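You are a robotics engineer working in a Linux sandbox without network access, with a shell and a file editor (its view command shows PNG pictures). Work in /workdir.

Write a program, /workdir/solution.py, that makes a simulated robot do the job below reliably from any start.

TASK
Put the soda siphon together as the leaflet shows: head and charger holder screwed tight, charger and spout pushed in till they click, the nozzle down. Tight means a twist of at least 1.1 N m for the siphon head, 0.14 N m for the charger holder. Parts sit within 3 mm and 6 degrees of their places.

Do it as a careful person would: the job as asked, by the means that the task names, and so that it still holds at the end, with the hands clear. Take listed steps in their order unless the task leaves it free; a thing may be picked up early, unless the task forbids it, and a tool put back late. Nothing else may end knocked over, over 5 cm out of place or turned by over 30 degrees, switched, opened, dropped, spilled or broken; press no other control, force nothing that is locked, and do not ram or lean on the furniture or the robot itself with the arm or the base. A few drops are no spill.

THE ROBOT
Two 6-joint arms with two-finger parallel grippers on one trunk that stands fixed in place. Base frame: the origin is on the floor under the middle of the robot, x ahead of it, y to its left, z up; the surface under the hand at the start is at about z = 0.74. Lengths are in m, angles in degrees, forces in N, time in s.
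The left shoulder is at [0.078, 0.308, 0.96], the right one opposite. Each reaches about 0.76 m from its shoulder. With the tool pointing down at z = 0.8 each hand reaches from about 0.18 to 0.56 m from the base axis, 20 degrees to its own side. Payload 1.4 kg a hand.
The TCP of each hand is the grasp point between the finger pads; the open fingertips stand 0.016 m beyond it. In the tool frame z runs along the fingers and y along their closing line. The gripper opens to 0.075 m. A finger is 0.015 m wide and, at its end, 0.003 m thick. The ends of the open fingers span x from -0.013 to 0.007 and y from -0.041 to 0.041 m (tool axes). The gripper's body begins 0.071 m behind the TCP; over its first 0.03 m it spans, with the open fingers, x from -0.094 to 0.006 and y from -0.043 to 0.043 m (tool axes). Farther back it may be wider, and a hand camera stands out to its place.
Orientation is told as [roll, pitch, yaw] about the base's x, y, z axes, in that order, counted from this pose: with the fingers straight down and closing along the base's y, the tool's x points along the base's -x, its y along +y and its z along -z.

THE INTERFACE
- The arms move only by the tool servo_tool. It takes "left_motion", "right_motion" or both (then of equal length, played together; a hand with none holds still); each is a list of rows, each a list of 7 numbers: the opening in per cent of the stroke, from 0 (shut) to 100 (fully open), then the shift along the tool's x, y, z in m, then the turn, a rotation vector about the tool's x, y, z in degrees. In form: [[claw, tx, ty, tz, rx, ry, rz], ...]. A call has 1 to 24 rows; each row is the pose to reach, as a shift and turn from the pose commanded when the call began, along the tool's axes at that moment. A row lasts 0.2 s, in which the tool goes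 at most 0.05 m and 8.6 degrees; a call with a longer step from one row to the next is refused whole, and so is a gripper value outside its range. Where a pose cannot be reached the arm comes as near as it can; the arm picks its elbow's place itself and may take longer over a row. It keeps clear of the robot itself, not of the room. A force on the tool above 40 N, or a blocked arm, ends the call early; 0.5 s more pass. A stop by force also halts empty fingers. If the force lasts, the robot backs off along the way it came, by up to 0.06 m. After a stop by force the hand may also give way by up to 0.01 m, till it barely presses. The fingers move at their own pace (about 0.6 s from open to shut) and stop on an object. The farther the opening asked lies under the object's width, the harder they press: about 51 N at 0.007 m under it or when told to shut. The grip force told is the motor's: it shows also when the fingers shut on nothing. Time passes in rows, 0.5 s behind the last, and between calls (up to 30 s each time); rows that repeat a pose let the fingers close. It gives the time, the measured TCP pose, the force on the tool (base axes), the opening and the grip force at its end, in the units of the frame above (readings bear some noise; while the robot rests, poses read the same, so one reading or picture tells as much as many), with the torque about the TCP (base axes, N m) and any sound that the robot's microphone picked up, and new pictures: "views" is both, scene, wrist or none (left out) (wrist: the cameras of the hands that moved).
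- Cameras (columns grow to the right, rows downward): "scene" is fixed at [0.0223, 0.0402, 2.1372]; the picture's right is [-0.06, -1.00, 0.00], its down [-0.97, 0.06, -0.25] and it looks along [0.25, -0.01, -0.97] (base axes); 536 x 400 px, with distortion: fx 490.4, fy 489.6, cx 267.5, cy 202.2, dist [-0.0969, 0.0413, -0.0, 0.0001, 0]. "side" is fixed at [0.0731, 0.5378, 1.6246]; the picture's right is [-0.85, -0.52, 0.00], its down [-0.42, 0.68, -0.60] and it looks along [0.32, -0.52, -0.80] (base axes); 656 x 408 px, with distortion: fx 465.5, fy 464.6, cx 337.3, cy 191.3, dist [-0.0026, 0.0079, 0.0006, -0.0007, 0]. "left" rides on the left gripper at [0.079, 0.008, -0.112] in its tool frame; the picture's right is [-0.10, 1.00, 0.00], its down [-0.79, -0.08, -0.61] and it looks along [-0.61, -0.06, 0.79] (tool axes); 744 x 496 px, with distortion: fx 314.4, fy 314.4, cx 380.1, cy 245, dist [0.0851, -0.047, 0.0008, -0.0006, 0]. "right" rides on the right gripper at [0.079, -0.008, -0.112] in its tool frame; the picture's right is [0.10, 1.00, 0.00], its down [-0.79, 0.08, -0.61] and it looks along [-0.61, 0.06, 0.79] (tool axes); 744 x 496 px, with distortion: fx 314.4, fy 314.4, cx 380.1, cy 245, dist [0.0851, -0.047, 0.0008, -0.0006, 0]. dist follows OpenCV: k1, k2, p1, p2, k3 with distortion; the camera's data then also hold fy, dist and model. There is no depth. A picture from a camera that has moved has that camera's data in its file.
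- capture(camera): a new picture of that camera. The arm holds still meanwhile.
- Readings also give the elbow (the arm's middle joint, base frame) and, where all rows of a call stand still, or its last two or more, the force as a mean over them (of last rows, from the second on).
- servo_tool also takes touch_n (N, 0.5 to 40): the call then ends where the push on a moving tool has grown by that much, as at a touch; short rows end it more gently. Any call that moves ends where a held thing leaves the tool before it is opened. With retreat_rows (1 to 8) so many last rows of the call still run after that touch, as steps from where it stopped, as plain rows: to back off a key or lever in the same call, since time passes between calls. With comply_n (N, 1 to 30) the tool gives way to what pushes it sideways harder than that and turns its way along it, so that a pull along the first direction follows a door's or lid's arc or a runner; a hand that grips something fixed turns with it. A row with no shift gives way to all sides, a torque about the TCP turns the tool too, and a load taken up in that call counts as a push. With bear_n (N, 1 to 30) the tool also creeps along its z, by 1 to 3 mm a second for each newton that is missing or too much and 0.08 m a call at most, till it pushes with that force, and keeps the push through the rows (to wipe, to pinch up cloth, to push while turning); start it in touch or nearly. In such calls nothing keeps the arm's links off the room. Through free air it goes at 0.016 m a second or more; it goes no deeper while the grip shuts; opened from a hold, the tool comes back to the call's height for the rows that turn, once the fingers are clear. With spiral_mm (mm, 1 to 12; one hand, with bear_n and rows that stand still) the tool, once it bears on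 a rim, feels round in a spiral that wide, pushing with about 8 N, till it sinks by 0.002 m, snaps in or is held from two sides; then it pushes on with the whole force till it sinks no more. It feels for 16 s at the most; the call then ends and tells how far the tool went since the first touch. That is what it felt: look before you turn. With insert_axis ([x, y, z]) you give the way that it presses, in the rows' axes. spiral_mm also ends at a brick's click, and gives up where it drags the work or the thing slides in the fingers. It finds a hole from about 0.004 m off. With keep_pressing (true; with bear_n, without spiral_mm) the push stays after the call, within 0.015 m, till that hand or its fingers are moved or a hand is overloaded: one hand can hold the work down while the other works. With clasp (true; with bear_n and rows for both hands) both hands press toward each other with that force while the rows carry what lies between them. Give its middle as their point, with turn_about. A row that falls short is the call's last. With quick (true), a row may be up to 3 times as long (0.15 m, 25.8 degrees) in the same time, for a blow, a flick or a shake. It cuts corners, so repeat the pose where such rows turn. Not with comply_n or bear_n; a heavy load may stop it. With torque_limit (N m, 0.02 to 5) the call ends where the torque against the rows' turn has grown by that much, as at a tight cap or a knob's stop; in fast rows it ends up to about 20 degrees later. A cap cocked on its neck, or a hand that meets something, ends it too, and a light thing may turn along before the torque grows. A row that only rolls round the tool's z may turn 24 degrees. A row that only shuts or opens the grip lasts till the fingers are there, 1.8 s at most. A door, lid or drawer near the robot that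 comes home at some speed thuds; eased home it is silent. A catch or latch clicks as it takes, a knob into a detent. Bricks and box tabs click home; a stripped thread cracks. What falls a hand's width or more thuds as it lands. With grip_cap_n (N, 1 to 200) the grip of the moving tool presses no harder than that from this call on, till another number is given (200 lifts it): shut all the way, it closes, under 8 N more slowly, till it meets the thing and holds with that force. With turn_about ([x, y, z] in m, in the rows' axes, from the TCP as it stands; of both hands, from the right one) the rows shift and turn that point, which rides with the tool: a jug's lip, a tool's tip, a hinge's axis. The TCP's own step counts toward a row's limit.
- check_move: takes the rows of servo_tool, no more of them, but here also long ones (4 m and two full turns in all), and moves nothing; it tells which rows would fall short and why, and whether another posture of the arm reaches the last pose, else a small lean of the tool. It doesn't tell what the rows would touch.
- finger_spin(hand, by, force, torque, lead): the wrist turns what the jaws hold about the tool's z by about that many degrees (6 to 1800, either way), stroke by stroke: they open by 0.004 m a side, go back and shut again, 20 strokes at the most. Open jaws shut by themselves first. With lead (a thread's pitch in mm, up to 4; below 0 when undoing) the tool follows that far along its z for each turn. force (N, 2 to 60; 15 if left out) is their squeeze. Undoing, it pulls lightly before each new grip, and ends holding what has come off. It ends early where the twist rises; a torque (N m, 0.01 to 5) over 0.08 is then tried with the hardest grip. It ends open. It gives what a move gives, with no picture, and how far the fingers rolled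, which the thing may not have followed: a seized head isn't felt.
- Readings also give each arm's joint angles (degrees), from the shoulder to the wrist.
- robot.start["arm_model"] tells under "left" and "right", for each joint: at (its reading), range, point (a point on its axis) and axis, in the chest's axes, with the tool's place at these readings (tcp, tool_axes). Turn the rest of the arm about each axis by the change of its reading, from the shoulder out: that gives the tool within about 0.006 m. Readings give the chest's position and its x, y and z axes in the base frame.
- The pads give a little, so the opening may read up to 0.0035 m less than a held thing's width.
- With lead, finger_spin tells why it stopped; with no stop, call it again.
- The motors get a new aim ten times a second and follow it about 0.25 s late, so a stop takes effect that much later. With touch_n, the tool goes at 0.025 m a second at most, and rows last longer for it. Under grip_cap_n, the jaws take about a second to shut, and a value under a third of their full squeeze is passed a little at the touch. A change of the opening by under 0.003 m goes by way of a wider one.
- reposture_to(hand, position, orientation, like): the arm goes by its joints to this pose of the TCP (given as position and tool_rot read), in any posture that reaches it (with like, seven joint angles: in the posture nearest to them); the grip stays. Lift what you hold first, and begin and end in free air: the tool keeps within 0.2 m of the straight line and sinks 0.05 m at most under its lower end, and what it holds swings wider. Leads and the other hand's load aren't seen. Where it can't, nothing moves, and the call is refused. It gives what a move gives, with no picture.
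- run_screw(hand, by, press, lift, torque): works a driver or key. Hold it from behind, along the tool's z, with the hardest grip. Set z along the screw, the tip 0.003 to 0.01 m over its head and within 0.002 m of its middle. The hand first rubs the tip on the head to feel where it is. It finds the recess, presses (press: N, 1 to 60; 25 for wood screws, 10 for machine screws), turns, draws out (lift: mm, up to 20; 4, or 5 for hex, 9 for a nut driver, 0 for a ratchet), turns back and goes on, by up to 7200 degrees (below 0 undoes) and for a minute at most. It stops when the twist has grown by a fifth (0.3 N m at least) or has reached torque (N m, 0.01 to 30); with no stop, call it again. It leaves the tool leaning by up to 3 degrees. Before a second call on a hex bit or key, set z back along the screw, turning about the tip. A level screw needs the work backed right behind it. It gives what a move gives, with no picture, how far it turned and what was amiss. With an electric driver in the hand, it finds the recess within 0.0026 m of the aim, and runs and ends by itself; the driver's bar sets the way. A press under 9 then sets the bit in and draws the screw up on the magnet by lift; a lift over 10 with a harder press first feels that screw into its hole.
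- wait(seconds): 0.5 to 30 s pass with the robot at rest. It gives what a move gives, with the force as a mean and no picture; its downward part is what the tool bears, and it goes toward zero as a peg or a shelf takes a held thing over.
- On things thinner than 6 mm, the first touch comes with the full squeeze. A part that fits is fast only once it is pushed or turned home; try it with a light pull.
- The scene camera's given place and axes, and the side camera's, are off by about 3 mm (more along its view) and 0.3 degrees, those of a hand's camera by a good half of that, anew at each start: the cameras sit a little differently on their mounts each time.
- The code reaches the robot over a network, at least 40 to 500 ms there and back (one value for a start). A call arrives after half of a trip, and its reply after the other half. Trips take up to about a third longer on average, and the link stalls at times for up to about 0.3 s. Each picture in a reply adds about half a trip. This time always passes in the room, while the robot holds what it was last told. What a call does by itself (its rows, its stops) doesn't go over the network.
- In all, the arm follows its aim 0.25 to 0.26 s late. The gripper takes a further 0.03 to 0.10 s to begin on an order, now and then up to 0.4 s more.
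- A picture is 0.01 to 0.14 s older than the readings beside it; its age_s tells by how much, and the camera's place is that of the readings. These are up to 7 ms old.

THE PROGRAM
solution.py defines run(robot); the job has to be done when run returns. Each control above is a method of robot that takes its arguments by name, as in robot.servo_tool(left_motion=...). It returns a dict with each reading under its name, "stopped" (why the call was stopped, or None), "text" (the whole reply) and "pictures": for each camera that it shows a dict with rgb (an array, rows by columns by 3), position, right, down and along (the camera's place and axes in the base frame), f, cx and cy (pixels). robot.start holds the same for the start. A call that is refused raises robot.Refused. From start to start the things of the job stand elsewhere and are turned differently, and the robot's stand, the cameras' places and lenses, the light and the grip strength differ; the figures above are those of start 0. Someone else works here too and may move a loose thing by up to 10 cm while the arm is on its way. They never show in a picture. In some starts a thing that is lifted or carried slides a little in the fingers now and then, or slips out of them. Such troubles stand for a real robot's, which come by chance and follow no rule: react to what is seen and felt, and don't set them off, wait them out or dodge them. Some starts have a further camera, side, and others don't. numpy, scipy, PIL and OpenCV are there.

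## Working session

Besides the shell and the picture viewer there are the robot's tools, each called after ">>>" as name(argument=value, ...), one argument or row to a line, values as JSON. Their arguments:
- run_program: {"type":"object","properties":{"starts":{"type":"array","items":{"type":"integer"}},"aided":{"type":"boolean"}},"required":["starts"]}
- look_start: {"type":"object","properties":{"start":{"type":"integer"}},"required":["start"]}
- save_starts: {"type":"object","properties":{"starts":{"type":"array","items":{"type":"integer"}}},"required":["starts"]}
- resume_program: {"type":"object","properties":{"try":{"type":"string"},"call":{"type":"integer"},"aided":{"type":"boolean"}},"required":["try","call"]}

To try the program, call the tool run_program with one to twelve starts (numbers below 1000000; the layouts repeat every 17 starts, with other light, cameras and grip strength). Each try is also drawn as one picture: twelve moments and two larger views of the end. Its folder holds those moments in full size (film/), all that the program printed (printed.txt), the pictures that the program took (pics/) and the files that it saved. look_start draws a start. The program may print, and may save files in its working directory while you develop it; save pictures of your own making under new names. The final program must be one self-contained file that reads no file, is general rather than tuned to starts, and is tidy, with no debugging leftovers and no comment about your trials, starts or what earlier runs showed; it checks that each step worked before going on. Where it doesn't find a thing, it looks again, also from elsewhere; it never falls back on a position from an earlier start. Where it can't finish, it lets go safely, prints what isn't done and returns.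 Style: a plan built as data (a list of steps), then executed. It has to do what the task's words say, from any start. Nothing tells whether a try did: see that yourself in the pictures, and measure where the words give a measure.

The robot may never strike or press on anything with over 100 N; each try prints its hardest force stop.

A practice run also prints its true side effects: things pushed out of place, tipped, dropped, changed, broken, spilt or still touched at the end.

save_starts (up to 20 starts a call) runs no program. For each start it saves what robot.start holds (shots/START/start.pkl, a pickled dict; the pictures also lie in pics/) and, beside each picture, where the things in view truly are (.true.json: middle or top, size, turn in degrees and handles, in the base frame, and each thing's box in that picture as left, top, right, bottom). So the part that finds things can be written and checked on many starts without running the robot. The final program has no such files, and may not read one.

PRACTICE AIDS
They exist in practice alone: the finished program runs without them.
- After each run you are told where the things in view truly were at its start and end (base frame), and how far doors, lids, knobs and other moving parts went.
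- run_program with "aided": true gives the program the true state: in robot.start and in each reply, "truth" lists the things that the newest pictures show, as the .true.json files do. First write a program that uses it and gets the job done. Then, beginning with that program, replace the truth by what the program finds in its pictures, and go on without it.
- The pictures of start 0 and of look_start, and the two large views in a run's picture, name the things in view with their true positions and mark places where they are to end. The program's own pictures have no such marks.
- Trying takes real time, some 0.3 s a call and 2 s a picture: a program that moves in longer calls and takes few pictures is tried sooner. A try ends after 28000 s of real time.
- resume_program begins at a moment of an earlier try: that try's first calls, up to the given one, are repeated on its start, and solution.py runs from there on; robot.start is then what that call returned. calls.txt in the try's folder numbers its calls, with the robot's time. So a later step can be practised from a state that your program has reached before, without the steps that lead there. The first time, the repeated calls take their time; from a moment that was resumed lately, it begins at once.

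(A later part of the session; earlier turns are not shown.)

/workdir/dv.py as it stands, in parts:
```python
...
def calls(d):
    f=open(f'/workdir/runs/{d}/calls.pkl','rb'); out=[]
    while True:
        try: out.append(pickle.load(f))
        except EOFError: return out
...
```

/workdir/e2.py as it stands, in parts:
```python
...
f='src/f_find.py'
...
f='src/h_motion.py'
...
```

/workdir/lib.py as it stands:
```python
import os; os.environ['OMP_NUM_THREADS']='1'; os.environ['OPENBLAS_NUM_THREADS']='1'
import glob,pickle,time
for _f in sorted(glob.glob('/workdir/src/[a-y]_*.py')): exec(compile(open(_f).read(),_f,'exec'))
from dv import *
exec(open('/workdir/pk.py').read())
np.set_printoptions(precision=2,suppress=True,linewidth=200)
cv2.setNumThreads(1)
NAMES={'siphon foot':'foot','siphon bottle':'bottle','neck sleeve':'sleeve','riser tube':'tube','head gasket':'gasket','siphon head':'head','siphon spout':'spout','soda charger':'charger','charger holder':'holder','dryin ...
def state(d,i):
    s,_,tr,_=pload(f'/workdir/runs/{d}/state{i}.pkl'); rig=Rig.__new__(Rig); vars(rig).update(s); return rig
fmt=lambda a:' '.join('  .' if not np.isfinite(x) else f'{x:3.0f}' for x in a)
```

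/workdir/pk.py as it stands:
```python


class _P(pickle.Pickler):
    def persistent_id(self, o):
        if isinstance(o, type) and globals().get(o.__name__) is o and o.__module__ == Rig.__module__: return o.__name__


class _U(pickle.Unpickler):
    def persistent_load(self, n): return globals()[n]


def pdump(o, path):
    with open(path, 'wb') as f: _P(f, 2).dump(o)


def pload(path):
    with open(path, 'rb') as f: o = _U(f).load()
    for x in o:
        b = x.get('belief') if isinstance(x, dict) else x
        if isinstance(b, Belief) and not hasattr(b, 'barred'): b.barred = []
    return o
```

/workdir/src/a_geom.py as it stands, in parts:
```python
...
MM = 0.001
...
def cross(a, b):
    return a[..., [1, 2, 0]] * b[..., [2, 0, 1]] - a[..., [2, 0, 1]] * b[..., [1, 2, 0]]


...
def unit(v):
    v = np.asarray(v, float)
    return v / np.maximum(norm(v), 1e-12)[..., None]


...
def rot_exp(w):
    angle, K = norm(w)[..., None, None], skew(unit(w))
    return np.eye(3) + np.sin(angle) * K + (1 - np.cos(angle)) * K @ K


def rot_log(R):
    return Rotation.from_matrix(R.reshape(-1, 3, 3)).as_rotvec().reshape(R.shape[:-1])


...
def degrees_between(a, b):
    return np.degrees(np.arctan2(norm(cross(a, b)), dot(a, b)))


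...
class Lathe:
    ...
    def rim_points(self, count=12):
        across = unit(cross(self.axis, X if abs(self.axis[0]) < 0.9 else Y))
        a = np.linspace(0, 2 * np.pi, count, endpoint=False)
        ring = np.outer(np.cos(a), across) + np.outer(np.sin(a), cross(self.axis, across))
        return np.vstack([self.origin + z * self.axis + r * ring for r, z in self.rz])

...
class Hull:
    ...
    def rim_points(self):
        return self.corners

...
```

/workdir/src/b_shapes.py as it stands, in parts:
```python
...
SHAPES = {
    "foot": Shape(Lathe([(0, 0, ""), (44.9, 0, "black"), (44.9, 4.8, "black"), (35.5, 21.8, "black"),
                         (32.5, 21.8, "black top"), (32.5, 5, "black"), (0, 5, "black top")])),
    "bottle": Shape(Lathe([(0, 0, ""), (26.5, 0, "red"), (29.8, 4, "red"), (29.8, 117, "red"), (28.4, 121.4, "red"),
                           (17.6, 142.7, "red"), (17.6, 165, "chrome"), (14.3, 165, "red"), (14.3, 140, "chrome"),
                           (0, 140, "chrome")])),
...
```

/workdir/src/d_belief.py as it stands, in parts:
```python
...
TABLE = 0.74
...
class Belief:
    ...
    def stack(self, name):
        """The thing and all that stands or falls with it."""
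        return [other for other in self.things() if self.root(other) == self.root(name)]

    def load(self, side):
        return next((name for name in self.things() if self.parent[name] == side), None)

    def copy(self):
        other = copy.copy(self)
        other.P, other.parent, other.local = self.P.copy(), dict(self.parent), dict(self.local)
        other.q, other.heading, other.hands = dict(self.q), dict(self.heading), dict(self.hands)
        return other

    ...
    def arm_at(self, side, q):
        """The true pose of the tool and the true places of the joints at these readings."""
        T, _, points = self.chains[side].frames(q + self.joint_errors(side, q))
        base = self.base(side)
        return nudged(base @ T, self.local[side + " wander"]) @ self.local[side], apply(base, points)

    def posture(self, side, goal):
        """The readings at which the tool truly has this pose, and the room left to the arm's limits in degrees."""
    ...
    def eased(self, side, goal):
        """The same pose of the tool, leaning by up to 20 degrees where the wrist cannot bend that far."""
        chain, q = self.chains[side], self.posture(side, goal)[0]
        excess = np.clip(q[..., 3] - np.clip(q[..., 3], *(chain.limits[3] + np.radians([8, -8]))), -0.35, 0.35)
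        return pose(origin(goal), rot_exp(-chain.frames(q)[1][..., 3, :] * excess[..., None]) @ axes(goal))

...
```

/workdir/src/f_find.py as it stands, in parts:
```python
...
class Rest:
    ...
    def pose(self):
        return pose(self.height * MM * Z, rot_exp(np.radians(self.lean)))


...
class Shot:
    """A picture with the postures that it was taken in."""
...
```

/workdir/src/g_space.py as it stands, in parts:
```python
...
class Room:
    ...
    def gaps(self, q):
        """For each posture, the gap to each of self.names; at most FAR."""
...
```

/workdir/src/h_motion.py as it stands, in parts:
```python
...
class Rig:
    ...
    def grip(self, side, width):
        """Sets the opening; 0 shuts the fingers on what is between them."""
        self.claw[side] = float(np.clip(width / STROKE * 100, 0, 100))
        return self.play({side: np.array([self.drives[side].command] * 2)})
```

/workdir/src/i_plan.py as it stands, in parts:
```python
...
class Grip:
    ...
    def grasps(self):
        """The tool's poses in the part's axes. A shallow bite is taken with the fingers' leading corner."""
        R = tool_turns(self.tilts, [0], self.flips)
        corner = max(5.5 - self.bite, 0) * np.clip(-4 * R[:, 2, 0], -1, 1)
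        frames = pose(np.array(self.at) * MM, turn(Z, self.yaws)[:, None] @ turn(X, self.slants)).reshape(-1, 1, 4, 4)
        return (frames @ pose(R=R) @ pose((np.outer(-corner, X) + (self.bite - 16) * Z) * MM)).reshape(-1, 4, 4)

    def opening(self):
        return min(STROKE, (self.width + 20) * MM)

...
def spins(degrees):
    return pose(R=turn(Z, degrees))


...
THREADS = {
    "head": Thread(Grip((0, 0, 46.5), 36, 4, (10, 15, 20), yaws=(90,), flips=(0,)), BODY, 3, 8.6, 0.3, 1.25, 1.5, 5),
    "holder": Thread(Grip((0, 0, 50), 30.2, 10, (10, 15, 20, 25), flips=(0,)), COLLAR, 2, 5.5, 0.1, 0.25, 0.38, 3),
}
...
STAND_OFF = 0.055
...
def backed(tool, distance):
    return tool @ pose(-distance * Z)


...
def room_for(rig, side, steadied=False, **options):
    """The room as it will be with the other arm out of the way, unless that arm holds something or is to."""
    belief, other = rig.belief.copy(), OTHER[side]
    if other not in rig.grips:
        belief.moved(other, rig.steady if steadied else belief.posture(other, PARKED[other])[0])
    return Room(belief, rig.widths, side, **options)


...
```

View /workdir/runs/028_start20/film.png

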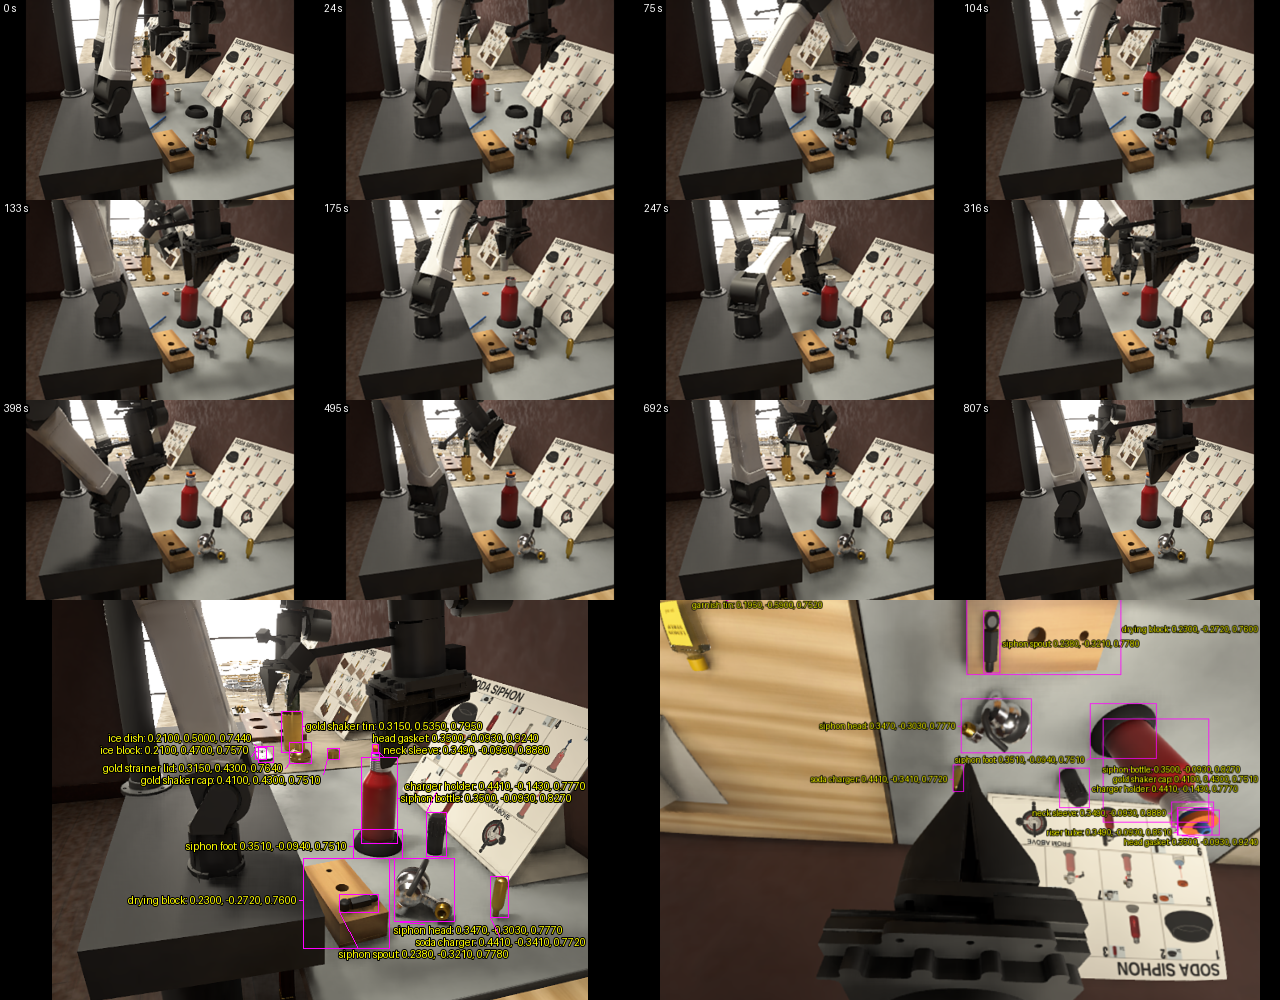

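```bash
cd /workdir; grep "WIND\|^== step [6-9]\|^== step 1[0-3]\|^!!\|PUSH [hcs][ehpo]" runs/028_start21/log.txt | cut -c1-170; for s in 24 28; do echo; grep "WIND\|^!!\|PUSH" runs/028_start$s/log.txt | cut -c1-130; done
```

```text
== step 6 fit ['head'] after call 152 real 290s cpu 44
   PUSH head calls 1 miss [ 1.3 -1.5  1.3] to seat [ 0.8  1.8 15.2]
   PUSH head calls 1 miss [-0.7  0.3  0.9] to seat [-0.  -0.8  1.9]
   PUSH head calls 1 miss [-1.2 -0.3  2.9] to seat [ 0.8 -1.   1.9]
== step 7 screw ['head'] after call 185 real 348s cpu 53
   WIND head plan 75 went 74 twist 0.09 friction 0.11 short 1.1 (-126.0, 0.906, 0)
   WIND head plan 5 went 4 twist 0.11 friction 0.09 short 0.4 (-130.0, 0.906, 0)
   WIND head plan 5 went 4 twist 0.09 friction 0.08 short 0.4 (-134.0, 0.906, 0)
   WIND head plan 155 went 154 twist 0.11 friction 0.09 short 0.6 (77.0, 0.905, 0)
   WIND head plan 25 went 24 twist 0.09 friction 0.08 short -0.7 (52.0, 0.905, 0)
   WIND head plan 10 went 9 twist 0.10 friction 0.08 short -0.9 (43.0, 0.904, 0)
   WIND head plan 150 went 149 twist 0.13 friction 0.09 short -1.0 (-107.0, 0.904, 0)
   WIND head plan 20 went 19 twist 0.08 friction 0.08 short -2.4 (-126.0, 0.903, 0)
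   WIND head plan 5 went 4 twist 0.10 friction 0.08 short -2.6 (-130.0, 0.903, 0)
   WIND head plan 5 went 4 twist 0.10 friction 0.08 short -2.7 (-134.0, 0.903, 0)
   WIND head plan 155 went 154 twist 0.12 friction 0.09 short -2.8 (72.0, 0.902, 0)
   WIND head plan 20 went 19 twist 0.09 friction 0.09 short -4.1 (53.0, 0.902, 0)
   WIND head plan 5 went 4 twist 0.10 friction 0.08 short -4.3 (49.0, 0.901, 0)
   WIND head plan 5 went 4 twist 0.12 friction 0.08 short -4.1 (45.0, 0.901, 0)
!! TROUBLE after call 372: the head does not get tight < screw
   WIND head plan 155 went 154 twist 0.12 friction 0.09 short -4.2 (-109.0, 0.9, 0)
   WIND head plan 20 went 19 twist 0.10 friction 0.09 short -5.7 (-128.0, 0.9, 0)
   WIND head plan 10 went 9 twist 0.08 friction 0.09 short -6.0 (-137.0, 0.9, 0)
   WIND head plan 160 went 159 twist 0.13 friction 0.08 short -5.9 (64.0, 0.899, 0)
   WIND head plan 15 went 14 twist 0.12 friction 0.08 short -7.5 (50.0, 0.898, 0)
   WIND head plan 5 went 4 twist 0.10 friction 0.08 short -7.6 (46.0, 0.898, 1)
   WIND head plan 155 went 80 twist 1.63 friction 0.09 short -7.2 (-60.0, 0.898, 0)
== step 8 swivel [] after call 479 real 1396s cpu 115
   WIND head plan -34 went -34 twist 0.00 friction 0.09 short -9.0 (-26.0, 0.897, 1)
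== step 9 fit ['spout'] after call 496 real 1424s cpu 119
   PUSH spout calls 1 miss [-2.8 -3.  -1. ] to seat [-7.9  1.2 -1. ]
== step 10 fit ['charger'] after call 534 real 1513s cpu 124
   PUSH charger calls 5 miss [1.8 0.5 5.9] to seat [1.5 1.3 7.9]
!! TROUBLE after call 567: the charger does not go in < fit insert enter push
   PUSH charger calls 1 miss [ 0.9 -0.6  5.1] to seat [ 1.1 -0.1  7.1]
== step 11 fit ['holder'] after call 584 real 1659s cpu 130
   PUSH holder calls 1 miss [ 0.   0.5 -1.6] to seat [-0.2  0.5 53.4]
   PUSH holder calls 1 miss [-0.2  0.8  4.9] to seat [-0.5  0.7  3.9]
== step 12 screw ['holder'] after call 618 real 1769s cpu 135
   WIND holder plan 115 went 113 twist 0.03 friction 0.10 short 0.3 (111.0, 0.946, 0)
   WIND holder plan 120 went 119 twist 0.01 friction 0.09 short -1.0 (-6.0, 0.945, 0)
!! TROUBLE after call 654: the holder is not where it was < screw <genexpr> stroke grasp
!! TROUBLE after call 657: the holder is not where it was < screw <genexpr> stroke grasp
!! TROUBLE after call 660: the holder is not where it was < screw <genexpr> stroke grasp
!! TROUBLE after call 663: the holder is not where it was < screw <genexpr> stroke grasp
   WIND holder plan 115 went 115 twist 0.04 friction 0.09 short -2.5 (-121.0, 0.944, 0)
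   WIND holder plan 120 went 120 twist 0.02 friction 0.09 short -3.1 (119.0, 0.944, 0)
   WIND holder plan 120 went 118 twist 0.02 friction 0.10 short -3.6 (1.0, 0.943, 0)
   WIND holder plan 120 went 118 twist 0.02 friction 0.09 short -4.0 (-116.0, 0.943, 0)
!! TROUBLE after call 729: the holder is not where it was < screw <genexpr> stroke grasp
   WIND holder plan 120 went 119 twist 0.04 friction 0.08 short -4.3 (126.0, 0.942, 0)
   WIND holder plan 120 went 118 twist 0.04 friction 0.07 short -4.6 (7.0, 0.941, 0)
!! TROUBLE after call 764: the holder is not where it was < screw <genexpr> stroke grasp

   PUSH bottle calls 1 miss [ 0.7 -1.5 -0. ] to seat [-1.6  0.1  9. ]
   PUSH bottle calls 1 miss [0.8 0.8 3.6] to seat [ 0.3 -1.1  0.6]
   PUSH sleeve calls 1 miss [0.7 0.2 2. ] to seat [-0.8 -0.  44. ]
   PUSH sleeve calls 1 miss [0.4 0.1 1.7] to seat [-0.4 -0.   5.7]
   PUSH tube calls 1 miss [-0.1 -0.8 -0.3] to seat [ -0.8   0.3 141.7]
   PUSH tube calls 2 miss [ 0.6 -2.4  1.1] to seat [-2.5  0.  10.1]
   PUSH gasket calls 1 miss [ 0.8 -0.2  2. ] to seat [ 0.7 -0.4 10. ]
   PUSH gasket calls 1 miss [-0.5  0.3 -0. ] to seat [-0.5  0.4  0.5]
   PUSH head calls 1 miss [-0.   0.1 -0.5] to seat [ 0.  -0.1 13.5]
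   PUSH head calls 1 miss [-1.4  0.1  1.2] to seat [ 1.4 -0.3  2.2]
   PUSH head calls 1 miss [-2.6 -0.4  2.9] to seat [2.6 0.1 1.9]
   WIND head plan 170 went 169 twist 0.15 friction 0.11 short 0.7 (-146.0, 0.905, 1)
   WIND head plan 180 went 179 twist 0.10 friction 0.11 short -0.4 (35.0, 0.904, 0)
   WIND head plan 180 went 179 twist 0.12 friction 0.12 short -1.8 (-143.0, 0.902, 1)
   WIND head plan 185 went 184 twist 0.12 friction 0.12 short -3.8 (33.0, 0.901, 0)
   WIND head plan 180 went 179 twist 0.13 friction 0.11 short -5.2 (-145.0, 0.899, 1)
   WIND head plan 185 went 172 twist 0.93 friction 0.12 short -6.9 (41.0, 0.898, 0)
   WIND head plan 190 went 1 twist 1.74 friction 0.12 short -8.6 (27.0, 0.897, 1)
   WIND head plan 61 went 61 twist 0.03 friction 0.12 short -8.8 (-33.0, 0.898, 0)
   PUSH spout calls 1 miss [ 0.6  0.  -1.1] to seat [-3.6 -0.5 -1.1]
   PUSH charger calls 1 miss [-0.6  0.2  5.1] to seat [-0.6 -0.1  7.1]
   PUSH holder calls 1 miss [-1.5  1.4 -1.7] to seat [-2.   0.3 53.3]
   PUSH holder calls 1 miss [-0.2 -0.1  2. ] to seat [-0.1 -0.2  1. ]
   WIND holder plan 205 went 205 twist 0.00 friction 0.11 short 0.3 (-6.0, 0.945, 1)
   WIND holder plan 220 went 220 twist 0.03 friction 0.10 short -0.6 (134.0, 0.944, 0)
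   WIND holder plan 195 went 195 twist 0.01 friction 0.10 short -1.8 (-61.0, 0.943, 0)
   WIND holder plan 205 went 205 twist 0.04 friction 0.10 short -2.8 (95.0, 0.942, 0)
   WIND holder plan 205 went 205 twist 0.02 friction 0.11 short -3.9 (-110.0, 0.941, 0)
   WIND holder plan 205 went 52 twist 0.70 friction 0.11 short -5.2 (-162.0, 0.94, 0)

   PUSH bottle calls 1 miss [0.3 0.8 2.7] to seat [ 0.3  0.8 11.7]
   PUSH bottle calls 1 miss [0.9 0.7 3.6] to seat [0.9 0.7 0.6]
!! TROUBLE after call 69: the sleeve is not where it was < fit take grasp
   PUSH sleeve calls 1 miss [0.6 0.6 0.5] to seat [ 0.8  0.  42.5]
   PUSH sleeve calls 1 miss [0.3 0.6 1.7] to seat [0.6 0.3 5.7]
   PUSH tube calls 1 miss [-1.4  1.4  0.4] to seat [ -1.4   1.4 142.4]
   PUSH tube calls 2 miss [-6.6  1.  -1.8] to seat [-6.6  1.   7.2]
   PUSH gasket calls 5 miss [-0.9 -0.1  1. ] to seat [-0.1  0.9  9. ]
   PUSH gasket calls 1 miss [ 1.  -0.4  4.4] to seat [-0.4 -0.9  4.9]
   PUSH head calls 1 miss [0.5 0.8 1. ] to seat [ 0.9  0.3 15. ]
   PUSH head calls 1 miss [ 0.4 -0.7  0.6] to seat [-0.2 -0.8  1.6]
   PUSH head calls 1 miss [-0.1 -0.7  2.3] to seat [-0.6 -0.4  1.3]
   WIND head plan 110 went 109 twist 0.07 friction 0.13 short 0.8 (26.0, 0.906, 0)
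   WIND head plan 180 went 179 twist 0.06 friction 0.13 short 0.3 (-153.0, 0.904, 1)
   WIND head plan 180 went 179 twist 0.10 friction 0.12 short -1.4 (28.0, 0.903, 0)
   WIND head plan 180 went 179 twist 0.11 friction 0.11 short -2.8 (-152.0, 0.901, 1)
   WIND head plan 180 went 179 twist 0.12 friction 0.11 short -2.8 (29.0, 0.9, 0)
   WIND head plan 180 went 178 twist 0.11 friction 0.11 short -5.5 (-149.0, 0.898, 1)
   WIND head plan 185 went 58 twist 1.57 friction 0.12 short -7.3 (146.0, 0.897, 1)
   WIND head plan -110 went -109 twist 0.00 friction 0.12 short -8.3 (-105.0, 0.897, 1)
   WIND head plan -59 went -58 twist 0.00 friction 0.14 short -8.2 (-46.0, 0.898, 0)
   PUSH spout calls 1 miss [-1.6 -1.8 -1.5] to seat [-6.4 -0.1 -1.5]
   PUSH charger calls 1 miss [-0.9  1.2  4.8] to seat [-1.4  0.1  6.8]
   PUSH holder calls 1 miss [ 0.9  0.3 -1.1] to seat [ 0.4  0.9 53.9]
   PUSH holder calls 1 miss [-0.   0.1  1.8] to seat [-0.1  0.   0.8]
   WIND holder plan 195 went 195 twist 0.00 friction 0.11 short -0.6 (119.0, 0.945, 1)
   WIND holder plan 215 went 215 twist 0.00 friction 0.12 short -1.1 (-95.0, 0.944, 1)
   WIND holder plan 220 went 220 twist 0.00 friction 0.12 short -2.1 (45.0, 0.943, 0)
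   WIND holder plan 225 went 225 twist 0.00 friction 0.12 short -3.3 (179.0, 0.941, 0)
   WIND holder plan 225 went 224 twist 0.18 friction 0.10 short -4.5 (-44.0, 0.94, 0)
   WIND holder plan 225 went 3 twist 0.49 friction 0.10 short -5.6 (-46.0, 0.94, 0)
```

```bash
cd /workdir; grep "LOOK" runs/028_start21/log.txt | awk '{n=substr($1,2)+0; if(n>618&&n<700) print}' | cut -c1-170; cat > t42.py <<'EOF'
from lib import *
for tag,n in (('7_372','head'),('12_654','holder')):
    rig=state('028_start21',tag); b=rig.belief; grip=THREADS[n].grip
    turns=-np.arange(0,360,10); G=spins(turns)@grip.grasps()[:,None]
    room=room_for(rig,'right',width=grip.opening(),without=[n])
    print(n,'helper az',np.degrees(np.arctan2(*b.pose('left')[1::-1,2])),np.degrees(b.q['left']),(b.arm_at('left',b.q['left'])[1][2]*1000).round())
    for t,g in zip(grip.tilts,G):
        tools=b.pose(n)@g; st=np.stack([tools,b.eased('right',backed(tools,STAND_OFF))],1); q,free=b.posture('right',st); gp=room.gaps(q.reshape(-1,6)).reshape(len(turns),2,-1)
        print(t,'free ',fmt(free.min(1))); print(t,'arm  ',fmt(gp[:,0,room.names.index('arm')]*1000));print(t,'arm2 ',fmt(gp[:,1,room.names.index('arm')]*1000))
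        o=np.delete(gp.min(1),[room.names.index(k) for k in ('arm','tube','gasket')],1); print(t,'other',fmt(o.min(1)*1000))
        if t==10: print('q6    ',fmt(np.degrees(q[:,0,5])))
EOF
python3 t42.py
```

```text
 #620 LOOK r holder=True righ+0.47/0 bott+0.55/1 hold+0.58/1 head+0.43/1 spou+0.66/2
 #622 LOOK r holder=True righ+0.40/1 bott+0.52/1 hold+0.37/1 head+0.49/1 spou+0.52/2
 #636 LOOK r holder=True righ+0.52/0 hold+0.63/1 spou+0.76/1
 #639 LOOK r holder=True righ+0.53/1 bott+0.55/1 hold+0.60/1 head+0.48/1 spou+0.69/2
 #641 LOOK r holder=True righ+0.43/1 bott+0.55/1 hold+0.40/1 head+0.46/1 spou+0.49/1
 #650 LOOK r holder=True righ+0.37/0 bloc+0.82/1 hold+0.48/1 spou+0.78/1
 #653 LOOK r holder=None righ+0.57/0 bott+0.56/1 head+0.45/1 spou+0.67/1
 #656 LOOK r holder=None righ+0.57/0 bott+0.55/1 head+0.45/1 spou+0.67/1
 #659 LOOK r holder=None righ+0.56/0 bott+0.55/1 head+0.47/1 spou+0.67/1
 #662 LOOK r holder=None righ+0.58/0 bott+0.57/1 head+0.48/1 spou+0.67/1
 #665 LOOK r holder=True righ+0.49/0 bott+0.56/1 hold+0.50/1 head+0.45/1 spou+0.69/1
 #667 LOOK r holder=True righ+0.42/0 bott+0.56/1 hold+0.50/1 head+0.50/1 spou+0.53/1
 #677 LOOK r holder=True righ+0.45/0 bloc+0.83/0 hold+0.65/2 spou+0.83/1
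 #680 LOOK r holder=True righ+0.54/1 bott+0.55/1 hold+0.58/1 head+0.47/1 spou+0.69/1
 #682 LOOK r holder=True righ+0.43/0 bott+0.57/1 hold+0.48/1 head+0.44/1 spou+0.51/1
 #691 LOOK r holder=True righ+0.45/0 bloc+0.85/0 hold+0.63/1 spou+0.83/1
 #693 LOOK r holder=True righ+0.54/1 bott+0.54/2 hold+0.62/1 head+0.48/1 spou+0.68/1
 #695 LOOK r holder=True righ+0.44/0 bott+0.55/1 hold+0.52/1 head+0.45/1 spou+0.50/1
head helper az -111.00703589724328 [ 26.57  54.1  103.58   3.59  17.97 102.94] [ 284.  201. 1115.]
10 free   -3  -2  -0   1   3   4   5   6   6   7   7   7   6   6   5   4   3   1  -0  -2  -3  -5  -9 -19 -30 -40 -50 -60 -54 -44 -34 -24 -14  -7  -6  -5
10 arm    31  30  33  40  44  36  31  30  33  40  37  35  35  35  36  34  34  35  38  23  11   4   3   8  15  27  43  50  47  43  39  36  34  34  36  35
10 arm2   50  50  50  50  50  50  50  50  50  50  50  50  50  50  50  50  50  50  50  36  25  20  21  28  41  50  50  50  50  50  50  50  50  50  50  50
10 other  30  30  30  30  31  31  31  31  31  31  31  31  31  31  30  30  30  30  30  30  30  30  30  31  31  31  31  31  31  31  31  30  30  30  30  30
q6     -91 -80 -70 -60 -51 -41 -31 -22 -12  -2   7  17  26  36  45  55  65  75  85  95 106 116 126 136 147 157 167 177 -172 -162 -152 -142 -131 -121 -111 -101
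15 free   -5  -1   2   5   8  10  12  13  12  11  11  11  12  13  11   9   6   3   0  -3  -6  -9 -12 -22 -32 -41 -51 -60 -55 -45 -36 -26 -16 -13 -11  -8
15 arm    36  37  40  43  48  45  40  38  39  44  41  38  36  35  36  35  34  34  32  15   1  -7  -8  -5   5  19  37  50  46  41  37  35  34  34  36  35
15 arm2   50  50  50  50  50  50  50  50  50  50  50  50  50  50  50  50  50  50  42  25  12   6   7  16  31  50  50  50  50  49  50  50  50  50  50  50
15 other  30  30  30  30  30  30  31  31  31  31  31  30  30  30  30  30  30  30  30  30  30  30  30  30  30  31  31  31  31  30  30  30  30  30  30  30
20 free   -6  -1   3   8  12  11   8  11  13  14  14  13  11   9  10  13   9   5   0  -5 -10 -14 -19 -24 -34 -43 -52 -60 -55 -46 -37 -28 -24 -20 -16 -11
20 arm    37  39  42  46  50  50  49  46  47  47  43  40  37  36  36  35  33  33  28   9  -7 -16 -20 -16  -5  12  32  48  43  39  35  33  33  34  36  36
20 arm2   50  50  50  50  50  50  50  50  50  50  50  50  50  50  50  50  50  50  34  14  -1  -8  -6   5  22  43  49  47  45  45  47  49  50  50  50  50
20 other  30  30  30  30  30  30  30  30  30  30  30  30  30  30  30  30  30  30  30  30  30  30  30  30  30  30  30  30  30  30  30  30  30  30  30  30
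holder helper az -109.87068497135755 [ 27.68  39.04 108.61   9.65  21.41 108.07] [ 239.  217. 1166.]
10 free  -22 -21 -20 -19 -18 -16 -15 -14 -13 -12 -11 -10 -10 -10  -9  -9 -10 -10 -11 -12 -13 -14 -15 -17 -18 -19 -21 -24 -34 -44 -54 -64 -50 -40 -30 -23
10 arm    36  30  23  19  19  24  33  28  21  18  20  27  34  40  42  40  40  41  43  47  50  50  42  32  27  26  31  39  50  49  45  42  40  40  41  41
10 arm2   50  50  50  50  50  50  50  50  50  50  50  50  50  50  50  50  50  50  50  50  50  50  50  50  50  50  50  50  50  50  50  50  50  50  50  50
10 other  16  16  16  16  16  16  16  16  16  16  16  16  16  16  16  16  16  16  16  16  16  16  16  16  16  16  16  16  16  16  16  16  16  16  16  16
q6     -127 -117 -107 -96 -86 -76 -66 -56 -46 -37 -27 -17  -8   2  11  21  30  40  50  59  69  79  89 100 110 120 130 141 151 161 171 182 -168 -158 -148 -137
15 free  -37 -33 -27 -23 -19 -15 -11  -8  -5  -2   0   2   3   3   3   3   1  -0  -3  -5  -9 -12 -16 -20 -24 -28 -33 -38 -39 -45 -54 -64 -51 -41 -39 -38
15 arm    39  35  29  27  28  34  41  37  30  27  28  32  37  42  44  41  39  39  40  44  48  48  35  24  18  17  22  32  45  46  42  40  39  40  43  44
15 arm2   50  50  50  50  50  50  50  50  50  50  50  50  50  50  50  50  50  50  50  50  50  50  50  50  50  50  50  50  50  50  50  50  50  50  50  50
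15 other  16  16  16  16  16  16  16  16  16  16  16  16  16  16  16  16  16  16  16  16  16  16  16  16  16  16  16  16  16  16  16  16  16  15  15  15
20 free  -38 -37 -35 -29 -20 -13  -8  -2   2   6   9  11  13  13  13  12  10   7   4  -0  -5 -10 -16 -23 -34 -36 -38 -40 -41 -46 -55 -64 -51 -43 -41 -40
20 arm    44  41  36  35  38  43  50  45  39  36  35  38  41  45  46  41  38  37  38  40  44  44  29  17   9   7  12  23  36  46  43  41  41  42  45  47
20 arm2   50  50  50  50  50  50  50  50  50  50  50  50  50  50  50  50  50  50  50  50  50  50  50  41  39  44  50  50  50  50  50  50  50  50  50  50
20 other  13  14  15  16  16  16  16  16  16  16  16  16  16  16  16  16  16  16  16  16  16  16  16  16  16  15  14  14  14  14  15  16  15  14  13  13
25 free  -40 -38 -36 -33 -22 -12  -5   2   8  13  10   9  11  12  12  10   9  12  10   5  -2  -9 -17 -29 -35 -38 -40 -41 -43 -47 -56 -64 -52 -45 -43 -42
25 arm    50  47  43  43  47  50  50  50  48  44  43  44  46  47  47  42  38  36  35  36  39  41  25  10   1  -2   2  13  27  43  45  44  44  45  48  50
25 arm2   50  50  50  50  50  50  50  50  50  50  50  50  50  50  50  50  50  50  50  50  50  50  37  26  23  30  45  48  46  47  48  50  50  50  50  50
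25 other  10  11  13  15  16  16  16  16  16  16  16  16  16  16  16  16  16  16  16  16  16  16  16  16  14  12  11  11  11  13  15  18  15  12  10  10
```

```bash
cd /workdir; cat > t43.py <<'EOF'
from lib import *
def rng(b,spots,grip,z,tilts):
    G=spins(np.arange(0,360,10))@dataclasses.replace(grip,tilts=tilts).grasps()[:,None]
    free=b.posture('right',pose(spots+z*Z)[:,None,None]@G)[1]>2
    return free.sum(-1)*10
for run in ('028_start21','028_start24','028_start20'):
    b=state(run,2).belief; print(run,np.degrees(b.local['right offset']))
    ys=np.arange(-.12,.021,.02)
    for x in np.arange(.24,.381,.02):
        sp=np.c_[0*ys+x,ys,0*ys+TABLE]; r=rng(b,sp,THREADS['head'].grip,.163,(5,10,15,20,25,30)); h=rng(b,sp+(.043,-.03,0),THREADS['holder'].grip,.2,(10,15,20,25,30,35))
        print(f'{x:.2f}',' '.join(f'{a[1:4].max():3d}/{a.max():3d}@{5+5*a.argmax():2d}' for a in r),'|',' '.join(f'{a[:4].max():3d}/{a.max():3d}' for a in h))
print(np.degrees(b.chains['right'].limits))
EOF
python3 t43.py
```

```text
028_start21 [-0.1  -0.03 -0.1  -6.59 -0.49 -2.7 ]
0.24 240/240@ 5 230/250@ 5 230/240@ 5 240/240@ 5 240/240@ 5 230/240@ 5 230/240@ 5 220/240@ 5 | 190/190 180/180 180/180 170/170 170/170 160/160 160/160 150/150
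0.26 240/240@ 5 240/240@ 5 230/240@ 5 230/240@ 5 240/240@ 5 240/240@ 5 230/240@ 5 200/240@ 5 | 190/190 180/180 180/180 170/170 170/170 160/160 160/160 150/150
0.28 230/250@ 5 240/240@ 5 240/240@ 5 230/240@ 5 230/240@ 5 230/240@ 5 210/240@ 5 190/230@ 5 | 180/180 170/170 160/160 160/160 160/160 150/160 150/160 140/150
0.30 230/240@ 5 230/240@ 5 240/240@ 5 240/240@ 5 230/240@ 5 220/240@ 5 200/240@ 5 170/170@10 | 170/170 170/170 160/160 160/160 160/160 150/150 150/150 140/150
0.32 240/240@ 5 230/240@ 5 230/240@ 5 230/240@ 5 210/240@ 5 200/240@ 5 180/180@10 160/170@25 | 160/160 160/160 150/150 160/160 150/160 150/150 140/150 130/150
0.34 240/240@ 5 240/240@ 5 220/240@ 5 220/240@ 5 190/240@ 5 170/170@10 160/160@15 150/160@25 | 160/160 160/160 150/150 150/150 140/150 140/140 130/150 130/140
0.36 230/240@ 5 230/240@ 5 210/240@ 5 200/230@ 5 170/170@10 170/170@20 150/160@25 140/160@30 | 150/160 140/160 150/150 150/150 140/150 130/140 120/140 110/130
0.38 220/240@ 5 200/240@ 5 190/220@ 5 170/170@15 160/160@15 150/150@20 140/150@25 130/140@25 | 150/150 140/150 140/150 130/150 130/140 120/140 120/140 100/130
028_start24 [ 0.07  0.2  -0.03 -0.29 -0.19  2.15]
0.24 240/240@ 5 240/240@ 5 240/240@ 5 230/250@ 5 230/240@ 5 240/240@ 5 240/240@ 5 230/240@ 5 | 230/230 240/240 240/240 230/230 240/240 230/230 230/230 210/210
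0.26 230/250@ 5 230/240@ 5 240/240@ 5 240/240@ 5 230/240@ 5 230/240@ 5 240/240@ 5 240/240@ 5 | 230/230 230/230 240/240 230/230 230/230 220/220 210/210 190/190
0.28 240/240@ 5 230/250@ 5 230/240@ 5 240/240@ 5 240/240@ 5 230/240@ 5 230/240@ 5 230/240@ 5 | 240/240 230/230 240/240 230/230 220/220 220/220 190/190 170/170
0.30 240/240@ 5 240/240@ 5 230/240@ 5 230/240@ 5 240/240@ 5 240/240@ 5 230/240@ 5 230/230@ 5 | 240/240 230/230 230/230 220/220 210/210 190/190 180/180 160/160
0.32 230/240@ 5 240/240@ 5 240/240@ 5 230/230@ 5 230/240@ 5 240/240@ 5 240/240@ 5 230/240@ 5 | 230/230 230/230 220/220 200/200 190/190 170/170 160/170 160/160
0.34 230/240@ 5 240/240@ 5 240/240@ 5 230/240@ 5 230/230@ 5 230/240@ 5 240/240@ 5 210/240@ 5 | 220/220 210/210 200/200 180/180 170/170 160/160 150/150 150/150
0.36 230/240@ 5 230/240@ 5 240/240@ 5 240/240@ 5 230/240@ 5 230/230@ 5 210/240@ 5 170/170@10 | 200/200 190/190 170/170 170/170 160/160 160/160 150/150 140/150
0.38 240/240@ 5 230/240@ 5 230/240@ 5 240/240@ 5 230/240@ 5 210/240@ 5 180/180@10 160/160@15 | 170/170 160/160 160/160 150/160 150/160 140/160 140/150 130/150
028_start20 [-0.03  0.11  0.04  2.01  0.79  1.2 ]
0.24 240/240@ 5 240/240@ 5 230/250@ 5 230/240@ 5 240/240@ 5 240/240@ 5 240/240@ 5 230/240@ 5 | 240/240 240/240 230/230 230/230 240/240 240/240 230/230 230/230
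0.26 230/250@ 5 240/240@ 5 240/240@ 5 230/240@ 5 230/240@ 5 240/240@ 5 240/240@ 5 240/240@ 5 | 230/230 240/240 240/240 230/230 230/230 240/240 240/240 220/220
0.28 240/240@ 5 230/250@ 5 240/240@ 5 240/240@ 5 230/240@ 5 230/250@ 5 230/240@ 5 240/240@ 5 | 240/240 230/230 240/240 240/240 230/230 230/230 220/220 210/210
0.30 240/240@ 5 230/240@ 5 230/240@ 5 240/240@ 5 240/240@ 5 240/240@ 5 230/240@ 5 230/240@ 5 | 240/240 230/230 230/230 240/240 230/230 220/220 200/200 170/170
0.32 240/240@ 5 240/240@ 5 230/240@ 5 230/240@ 5 240/240@ 5 240/240@ 5 240/240@ 5 230/240@ 5 | 240/240 240/240 230/230 240/240 220/220 200/200 180/180 160/160
0.34 230/240@ 5 240/240@ 5 240/240@ 5 230/240@ 5 230/240@ 5 240/240@ 5 240/240@ 5 240/240@ 5 | 240/240 240/240 230/230 220/220 190/190 170/170 170/170 160/160
0.36 230/240@ 5 230/240@ 5 240/240@ 5 240/240@ 5 230/240@ 5 230/240@ 5 240/240@ 5 210/240@ 5 | 220/220 210/210 200/200 180/180 160/160 160/160 150/160 150/150
0.38 230/240@ 5 230/240@ 5 240/240@ 5 240/240@ 5 240/240@ 5 230/230@ 5 210/240@ 5 170/170@10 | 200/200 190/190 170/170 170/170 160/160 160/160 140/150 130/150
[[-148.  173.]
 [ -88.  118.]
 [   2.  175.]
 [ -88.   88.]
 [   2.  178.]
 [-118.  118.]]
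```

```bash
cd /workdir; sed -n '/^class Shape/,/^class Lens/p' src/a_geom.py; python3 - <<'EOF'
from lib import *
s,_,tr,_=pload('runs/028_start20/state6_242.pkl'); print(tr['head'])
s,_,tr,_=pload('runs/028_start20/state6.pkl'); print(tr['head'])
EOF
ls runs/028_start20/pics | sed -n '50,75p' | tr '\n' ' '
```

```text
class Shape:
    """Some solids that move as one. The blanks hide what is behind them but give no edges."""

    def __init__(self, *solids, blanks=()):
        self.solids, self.blanks = solids, tuple(blanks)
        rims = [s.rim_points() for s in self.solids + self.blanks]
        self.balls = np.array([ball_around(points) for points in rims])
        *self.centre, self.radius = ball_around(np.vstack(rims))
        self.filling = np.vstack([s.filling() for s in self.solids + self.blanks])

    def gap(self, T, centres, radii, far):
        """How far some balls are from the shape at the pose T, up to far."""
        gap = np.full(centres.shape[:-1], far)
        radii = np.broadcast_to(radii, gap.shape)
        chosen = np.nonzero(norm(centres - apply(T, self.centre)) < self.radius + far + radii)
        if len(chosen[0]):
            points = apply(inverse(T), centres[chosen])
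            gap[chosen] = np.min([s.distance(points) for s in self.solids + self.blanks], 0) - radii[chosen]
        return gap

    def cast(self, T, rays):
        """Distance and surface of the first hit of rays from the origin, with the shape at the pose T."""
        eye, rays = origin(inverse(T)), rays @ axes(T)
        depth, surface = np.full(len(rays), np.inf), np.zeros(len(rays), int)
        towards = self.balls[:, :3] - eye
        clear = dot(towards, towards) - self.balls[:, 3] ** 2
        near = (towards @ rays.T > np.sqrt(np.abs(clear))[:, None]) | (clear < 0)[:, None]
        for i in np.flatnonzero(near.any(1)):
            chosen = np.flatnonzero(near[i])
            d, s = (self.solids + self.blanks)[i].cast(eye, rays[chosen])
            nearer = d < depth[chosen]
            depth[chosen[nearer]], surface[chosen[nearer]] = d[nearer], s[nearer]
        return depth, surface

    def edges(self, eye, spacing):
        points, tangents = zip(*(s.edges(eye, spacing) for s in self.solids))
        return np.vstack(points), np.vstack(tangents)


def box(xs, ys, zs):
    return [(x, y, z) for x in xs for y in ys for z in zs]

{'name': 'siphon head', 'centre': [0.347, -0.303, 0.777], 'size': [0.091, 0.076, 0.069], 'yaw': -37.0, 'tilt': 79, 'foot_top_z': [0.72, 0.835]}
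{'name': 'siphon head', 'centre': [0.353, -0.268, 0.774], 'size': [0.091, 0.076, 0.069], 'yaw': -84.0, 'tilt': 0, 'foot_top_z': [0.74, 0.809]}
070_right.png 073_left.json 073_left.png 075_right.json 075_right.png 076_left.json 076_left.png 084_right.json 084_right.png 085_left.json 085_left.png 090_right.json 090_right.png 091_left.json 091_left.png 095_left.json 095_left.png 099_right.json 099_right.png 104_right.json 104_right.png 106_right.json 106_right.png 112_right.json 112_right.png 117_right.json 
```

```bash
cd /workdir; cat > t44.py <<'EOF'
from lib import *
S=SHAPES['head']; P=np.vstack([s.rim_points() for s in S.solids])/MM; H=ConvexHull(P)
def topple(com,n):
    # descend the height of the centre of mass over directions
    d=unit(n); h=lambda d:((P-com)@d.T).max(0)
    for step in np.r_[[.02]*150,[.005]*40,[.001]*30]:
        c=unit(d+step*np.random.randn(40,3)); k=h(c).argmin()
        if h(c)[k]<h(d[None])[0]: d=c[k]
    return d,h(d[None])[0]
np.random.seed(0)
for com in ((8,2,33),(12,2,36),(5,1,30)):
    R=[topple(np.array(com),np.random.randn(3)) for _ in range(250)]; G=[]
    for d,h in R:
        for g in G:
            if degrees_between(g[0],d)<7: g[2]+=1; break
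        else: G.append([d,h,1])
    print(com)
    for d,h,k in sorted(G,key=lambda g:-g[2]):
        if k>2: print('  down',d,'tilt',f'{degrees_between(d,-Z):.0f} com h {h:.1f} share {k/2.5:.0f}% origin h {(P@d).max():.1f} box centre h {(P@d).max()-np.array([19.5,12.8,34])@d:.1f}', 'lean',np.degrees(rot_log(rot_exp(unit(cross(d,-Z))*np.radians(degrees_between(d,-Z))))).round())
EOF
python3 t44.py; ls runs/028_start20/pics | grep png | sed -n '62,90p' | tr '\n' ' '
```

```text
(8, 2, 33)
  down [ 0.32 -0.92 -0.23] tilt 77 com h 29.9 share 19% origin h 23.0 box centre h 36.3 lean [72. 25.  0.]
  down [ 0.1  -0.24  0.97] tilt 165 com h 28.0 share 16% origin h 60.2 box centre h 28.4 lean [151.  65.   0.]
  down [-0.94  0.25  0.22] tilt 103 com h 27.9 share 13% origin h 28.0 box centre h 35.8 lean [-27. -99.  -0.]
  down [0.51 0.84 0.18] tilt 101 com h 35.5 share 12% origin h 47.4 box centre h 20.3 lean [-86.  53.  -0.]
  down [ 0.48  0.62 -0.62] tilt 52 com h 34.0 share 11% origin h 18.6 box centre h 22.4 lean [-41.  32.   0.]
  down [-0.94 -0.25  0.22] tilt 103 com h 28.9 share 11% origin h 28.0 box centre h 42.3 lean [ 27. -99.  -0.]
  down [ 0. -0. -1.] tilt 0 com h 33.0 share 6% origin h 0.0 box centre h 34.0 lean [0. 0. 0.]
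  down [0.35 0.58 0.73] tilt 137 com h 36.0 share 4% origin h 64.2 box centre h 24.9 lean [-117.   71.   -0.]
  down [ 0.54 -0.15 -0.83] tilt 34 com h 36.3 share 2% origin h 13.0 box centre h 32.4 lean [ 9. 33.  0.]
  down [ 0.51 -0.51 -0.7 ] tilt 46 com h 36.6 share 2% origin h 16.6 box centre h 36.9 lean [32. 32.  0.]
  down [-0.71 -0.19  0.68] tilt 133 com h 31.0 share 2% origin h 47.5 box centre h 40.5 lean [  34. -129.   -0.]
(12, 2, 36)
  down [ 0.1  -0.24  0.97] tilt 165 com h 24.6 share 23% origin h 60.2 box centre h 28.4 lean [151.  65.   0.]
  down [ 0.32 -0.92 -0.23] tilt 77 com h 29.3 share 17% origin h 23.0 box centre h 36.3 lean [72. 25.  0.]
  down [-0.92  0.33  0.22] tilt 103 com h 30.9 share 15% origin h 28.5 box centre h 34.7 lean [-35. -97.  -0.]
  down [0.51 0.84 0.18] tilt 101 com h 32.9 share 14% origin h 47.4 box centre h 20.3 lean [-86.  53.  -0.]
  down [ 0.48  0.62 -0.62] tilt 52 com h 33.9 share 11% origin h 18.6 box centre h 22.4 lean [-41.  32.   0.]
  down [-0.  0. -1.] tilt 0 com h 36.0 share 8% origin h 0.0 box centre h 34.0 lean [-0. -0.  0.]
  down [-0.94 -0.25  0.22] tilt 103 com h 32.0 share 8% origin h 28.0 box centre h 42.3 lean [ 27. -99.  -0.]
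  down [ 0.54 -0.15 -0.83] tilt 34 com h 36.6 share 2% origin h 13.0 box centre h 32.4 lean [ 9. 33.  0.]
  down [ 0.54  0.15 -0.83] tilt 34 com h 36.0 share 1% origin h 13.0 box centre h 28.7 lean [-9. 33.  0.]
(5, 1, 30)
  down [ 0.32 -0.92 -0.23] tilt 77 com h 29.2 share 18% origin h 23.0 box centre h 36.3 lean [72. 25.  0.]
  down [-0.94  0.25  0.22] tilt 103 com h 26.0 share 18% origin h 28.0 box centre h 35.8 lean [-27. -99.  -0.]
  down [ 0. -0. -1.] tilt 0 com h 30.0 share 15% origin h 0.0 box centre h 34.0 lean [0. 0. 0.]
  down [-0.94 -0.25  0.22] tilt 103 com h 26.5 share 13% origin h 28.0 box centre h 42.3 lean [ 27. -99.  -0.]
  down [ 0.1  -0.24  0.97] tilt 165 com h 30.9 share 10% origin h 60.2 box centre h 28.4 lean [151.  65.   0.]
  down [ 0.48  0.62 -0.62] tilt 52 com h 34.2 share 8% origin h 18.6 box centre h 22.4 lean [-41.  32.   0.]
  down [0.51 0.84 0.18] tilt 101 com h 38.4 share 8% origin h 47.4 box centre h 20.3 lean [-86.  53.  -0.]
  down [0.35 0.58 0.73] tilt 137 com h 39.9 share 4% origin h 64.2 box centre h 24.9 lean [-117.   71.   -0.]
  down [ 0.54  0.15 -0.83] tilt 34 com h 35.0 share 2% origin h 13.0 box centre h 28.7 lean [-9. 33.  0.]
  down [-0.35 -0.22  0.91] tilt 155 com h 31.7 share 2% origin h 57.0 box centre h 35.8 lean [  82. -132.   -0.]
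  down [ 0.51 -0.51 -0.7 ] tilt 46 com h 35.5 share 1% origin h 16.6 box centre h 36.9 lean [32. 32. -0.]
201_left.png 203_left.png 210_left.png 214_left.png 216_right.png 218_left.png 219_right.png 221_left.png 222_right.png 225_left.png 226_right.png 231_left.png 232_right.png 235_right.png 237_right.png 245_right.png 249_right.png 251_right.png 253_right.png 256_right.png 259_right.png 261_right.png 265_right.png 268_right.png 270_right.png 274_left.png 276_left.png 278_left.png 280_left.png 
```

```bash
cd /workdir; cat dv.py; cat runs/028_start20/pics/216_right.json | head -c 600; echo; sed -n '208,226p' runs/028_start20/calls.txt | cut -c1-120
```

```text
import pickle,glob,numpy as np,cv2
def load(n):
    f=sorted(glob.glob(f'/workdir/runs/{int(n):03d}_*/log.pkl'))[0]
    return pickle.load(open(f,'rb'))
def pics(n,cams=('left','right')):
    st,log=load(n); out=[]
    for name,tag,kw,o in log:
        for c,p in o.get('pictures',{}).items():
            if c in cams: out.append((c,p,o,tag))
    return out
def sheet(ims,cols,name):
    ims=list(ims); H=max(i.shape[0] for i in ims); W=max(i.shape[1] for i in ims)
    ims=[np.pad(i,((0,H-i.shape[0]),(0,W-i.shape[1]),(0,0))) for i in ims]
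    while len(ims)%cols: ims.append(np.zeros_like(ims[0]))
    cv2.imwrite(name,np.vstack([np.hstack(ims[i:i+cols]) for i in range(0,len(ims),cols)])[...,::-1])
def crop(im,cx,cy,w,h,s=2,flip=True):
    x=int(np.clip(cx-w/2,0,im.shape[1]-w)); y=int(np.clip(cy-h/2,0,im.shape[0]-h))
    c=cv2.resize(im[y:y+h,x:x+w],None,fx=s,fy=s,interpolation=cv2.INTER_CUBIC)
    return np.ascontiguousarray(c[::-1,::-1]) if flip else c
def load(n,s='*'):
    f=sorted(glob.glob(f'/workdir/runs/{int(n):03d}_start{s}/log.pkl'))[0]
    return pickle.load(open(f,'rb'))
def grid(im,x0,y0,w,h,s,step=20,gamma=0.6):
    c=cv2.resize((255*(im[y0:y0+h,x0:x0+w]/255.)**gamma).astype(np.uint8),None,fx=s,fy=s,interpolation=cv2.INTER_CUBIC)
    for x in range((x0+step-1)//step*step,x0+w,step):
        for y in range((y0+step-1)//step*step,y0+h,step):
            cv2.circle(c,(int((x-x0+.5)*s),int((y-y0+.5)*s)),1,(255,0,0),-1)
        cv2.putText(c,str(x),(int((x-x0+.5)*s)-12,10),0,0.38,(0,0,255),1)
    for y in range((y0+step-1)//step*step,y0+h,step): cv2.putText(c,str(y),(0,int((y-y0+.5)*s)+4),0,0.38,(0,0,255),1)
    return c
def calls(d):
    f=open(f'/workdir/runs/{d}/calls.pkl','rb'); out=[]
    while True:
        try: out.append(pickle.load(f))
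        except EOFError: return out
def plot(series,name,W=1400,h=150):
    ims=[]
    for title,ys in series:
        im=np.full((h,W,3),255,np.uint8); ys=np.atleast_2d(ys); lo,hi=ys.min(),ys.max(); hi=max(hi,lo+1e-9)
        f=lambda y:(h-8-(y-lo)/(hi-lo)*(h-16))
        cv2.line(im,(0,int(f(0))),(W,int(f(0))),(200,200,200))
        for y,c in zip(ys,[(255,0,0),(0,0,255),(0,150,0),(0,0,0)]):
            p=np.c_[np.linspace(5,W-5,len(y)),f(y)].astype(np.int32); cv2.polylines(im,[p],False,c)
            for u in p: cv2.circle(im,tuple(u.tolist()),1,c,-1)
        cv2.putText(im,f'{title} {lo:.2f}..{hi:.2f}',(5,12),0,0.45,(0,0,0)); im[-1]=0; ims.append(im)
    cv2.imwrite(name,np.vstack(ims)[...,::-1])
{"position": [0.1717, -0.2318, 1.1038], "right": [0.592, 0.013, 0.8059], "down": [0.2305, -0.9608, -0.1539], "along": [0.7723, 0.2768, -0.5718], "f": 314.4, "cx": 380.1, "cy": 245.0, "fy": 314.4, "dist": [0.0851, -0.047, 0.0008, -0.0006, 0], "model": "radial", "age_s": 0.035}
208 376.1 s servo_tool
209 378.3 s servo_tool
210 378.4 s capture
211 381.2 s servo_tool
212 382.1 s servo_tool
213 383.8 s servo_tool
214 383.9 s capture
215 386.0 s servo_tool
216 386.1 s capture
217 390.9 s servo_tool
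218 391.1 s capture
219 398.3 s servo_tool
220 398.4 s capture
221 404.0 s servo_tool
222 408.6 s servo_tool
223 408.7 s capture
224 414.1 s servo_tool
225 414.2 s capture
226 420.2 s servo_tool
```

```bash
cd /workdir; cat >> lib.py <<'EOF'
import json
def captures(d):
    """call number -> (side, picture, q)"""
    ns=[int(l.split()[0]) for l in open(f'/workdir/runs/{d}/calls.txt') if 'capture' in l]
    fs=[f for f in sorted(glob.glob(f'/workdir/runs/{d}/pics/*.png'),key=lambda f:int(os.path.basename(f).split('_')[0])) if not os.path.basename(f).startswith('000')]
    C=calls(d); return ns,fs,C
def shot(rig,f,C,n):
    side=f.split('_')[-1][:-4]; p=json.load(open(f[:-4]+'.json')); p['rgb']=cv2.imread(f)[...,::-1].copy(); s=Shot(rig.eyes,side,p); s.q=[c for c in C if c[0]<n][-1][4]; return s
EOF
python3 - <<'EOF'
from lib import *
ns,fs,C=captures('028_start20'); print(len(ns),len(fs)); print([(n,os.path.basename(f)) for n,f in zip(ns,fs) if 200<n<245])
print(ns[-3:],fs[-3:])
EOF
```

```text
138 138
[(201, '235_right.png'), (203, '237_right.png'), (210, '245_right.png'), (214, '249_right.png'), (216, '251_right.png'), (218, '253_right.png'), (220, '256_right.png'), (223, '259_right.png'), (225, '261_right.png'), (228, '265_right.png'), (231, '268_right.png'), (233, '270_right.png'), (236, '274_left.png'), (238, '276_left.png'), (240, '278_left.png'), (242, '280_left.png')]
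[359, 361, 363] ['/workdir/runs/028_start20/pics/407_left.png', '/workdir/runs/028_start20/pics/409_left.png', '/workdir/runs/028_start20/pics/411_left.png']
```

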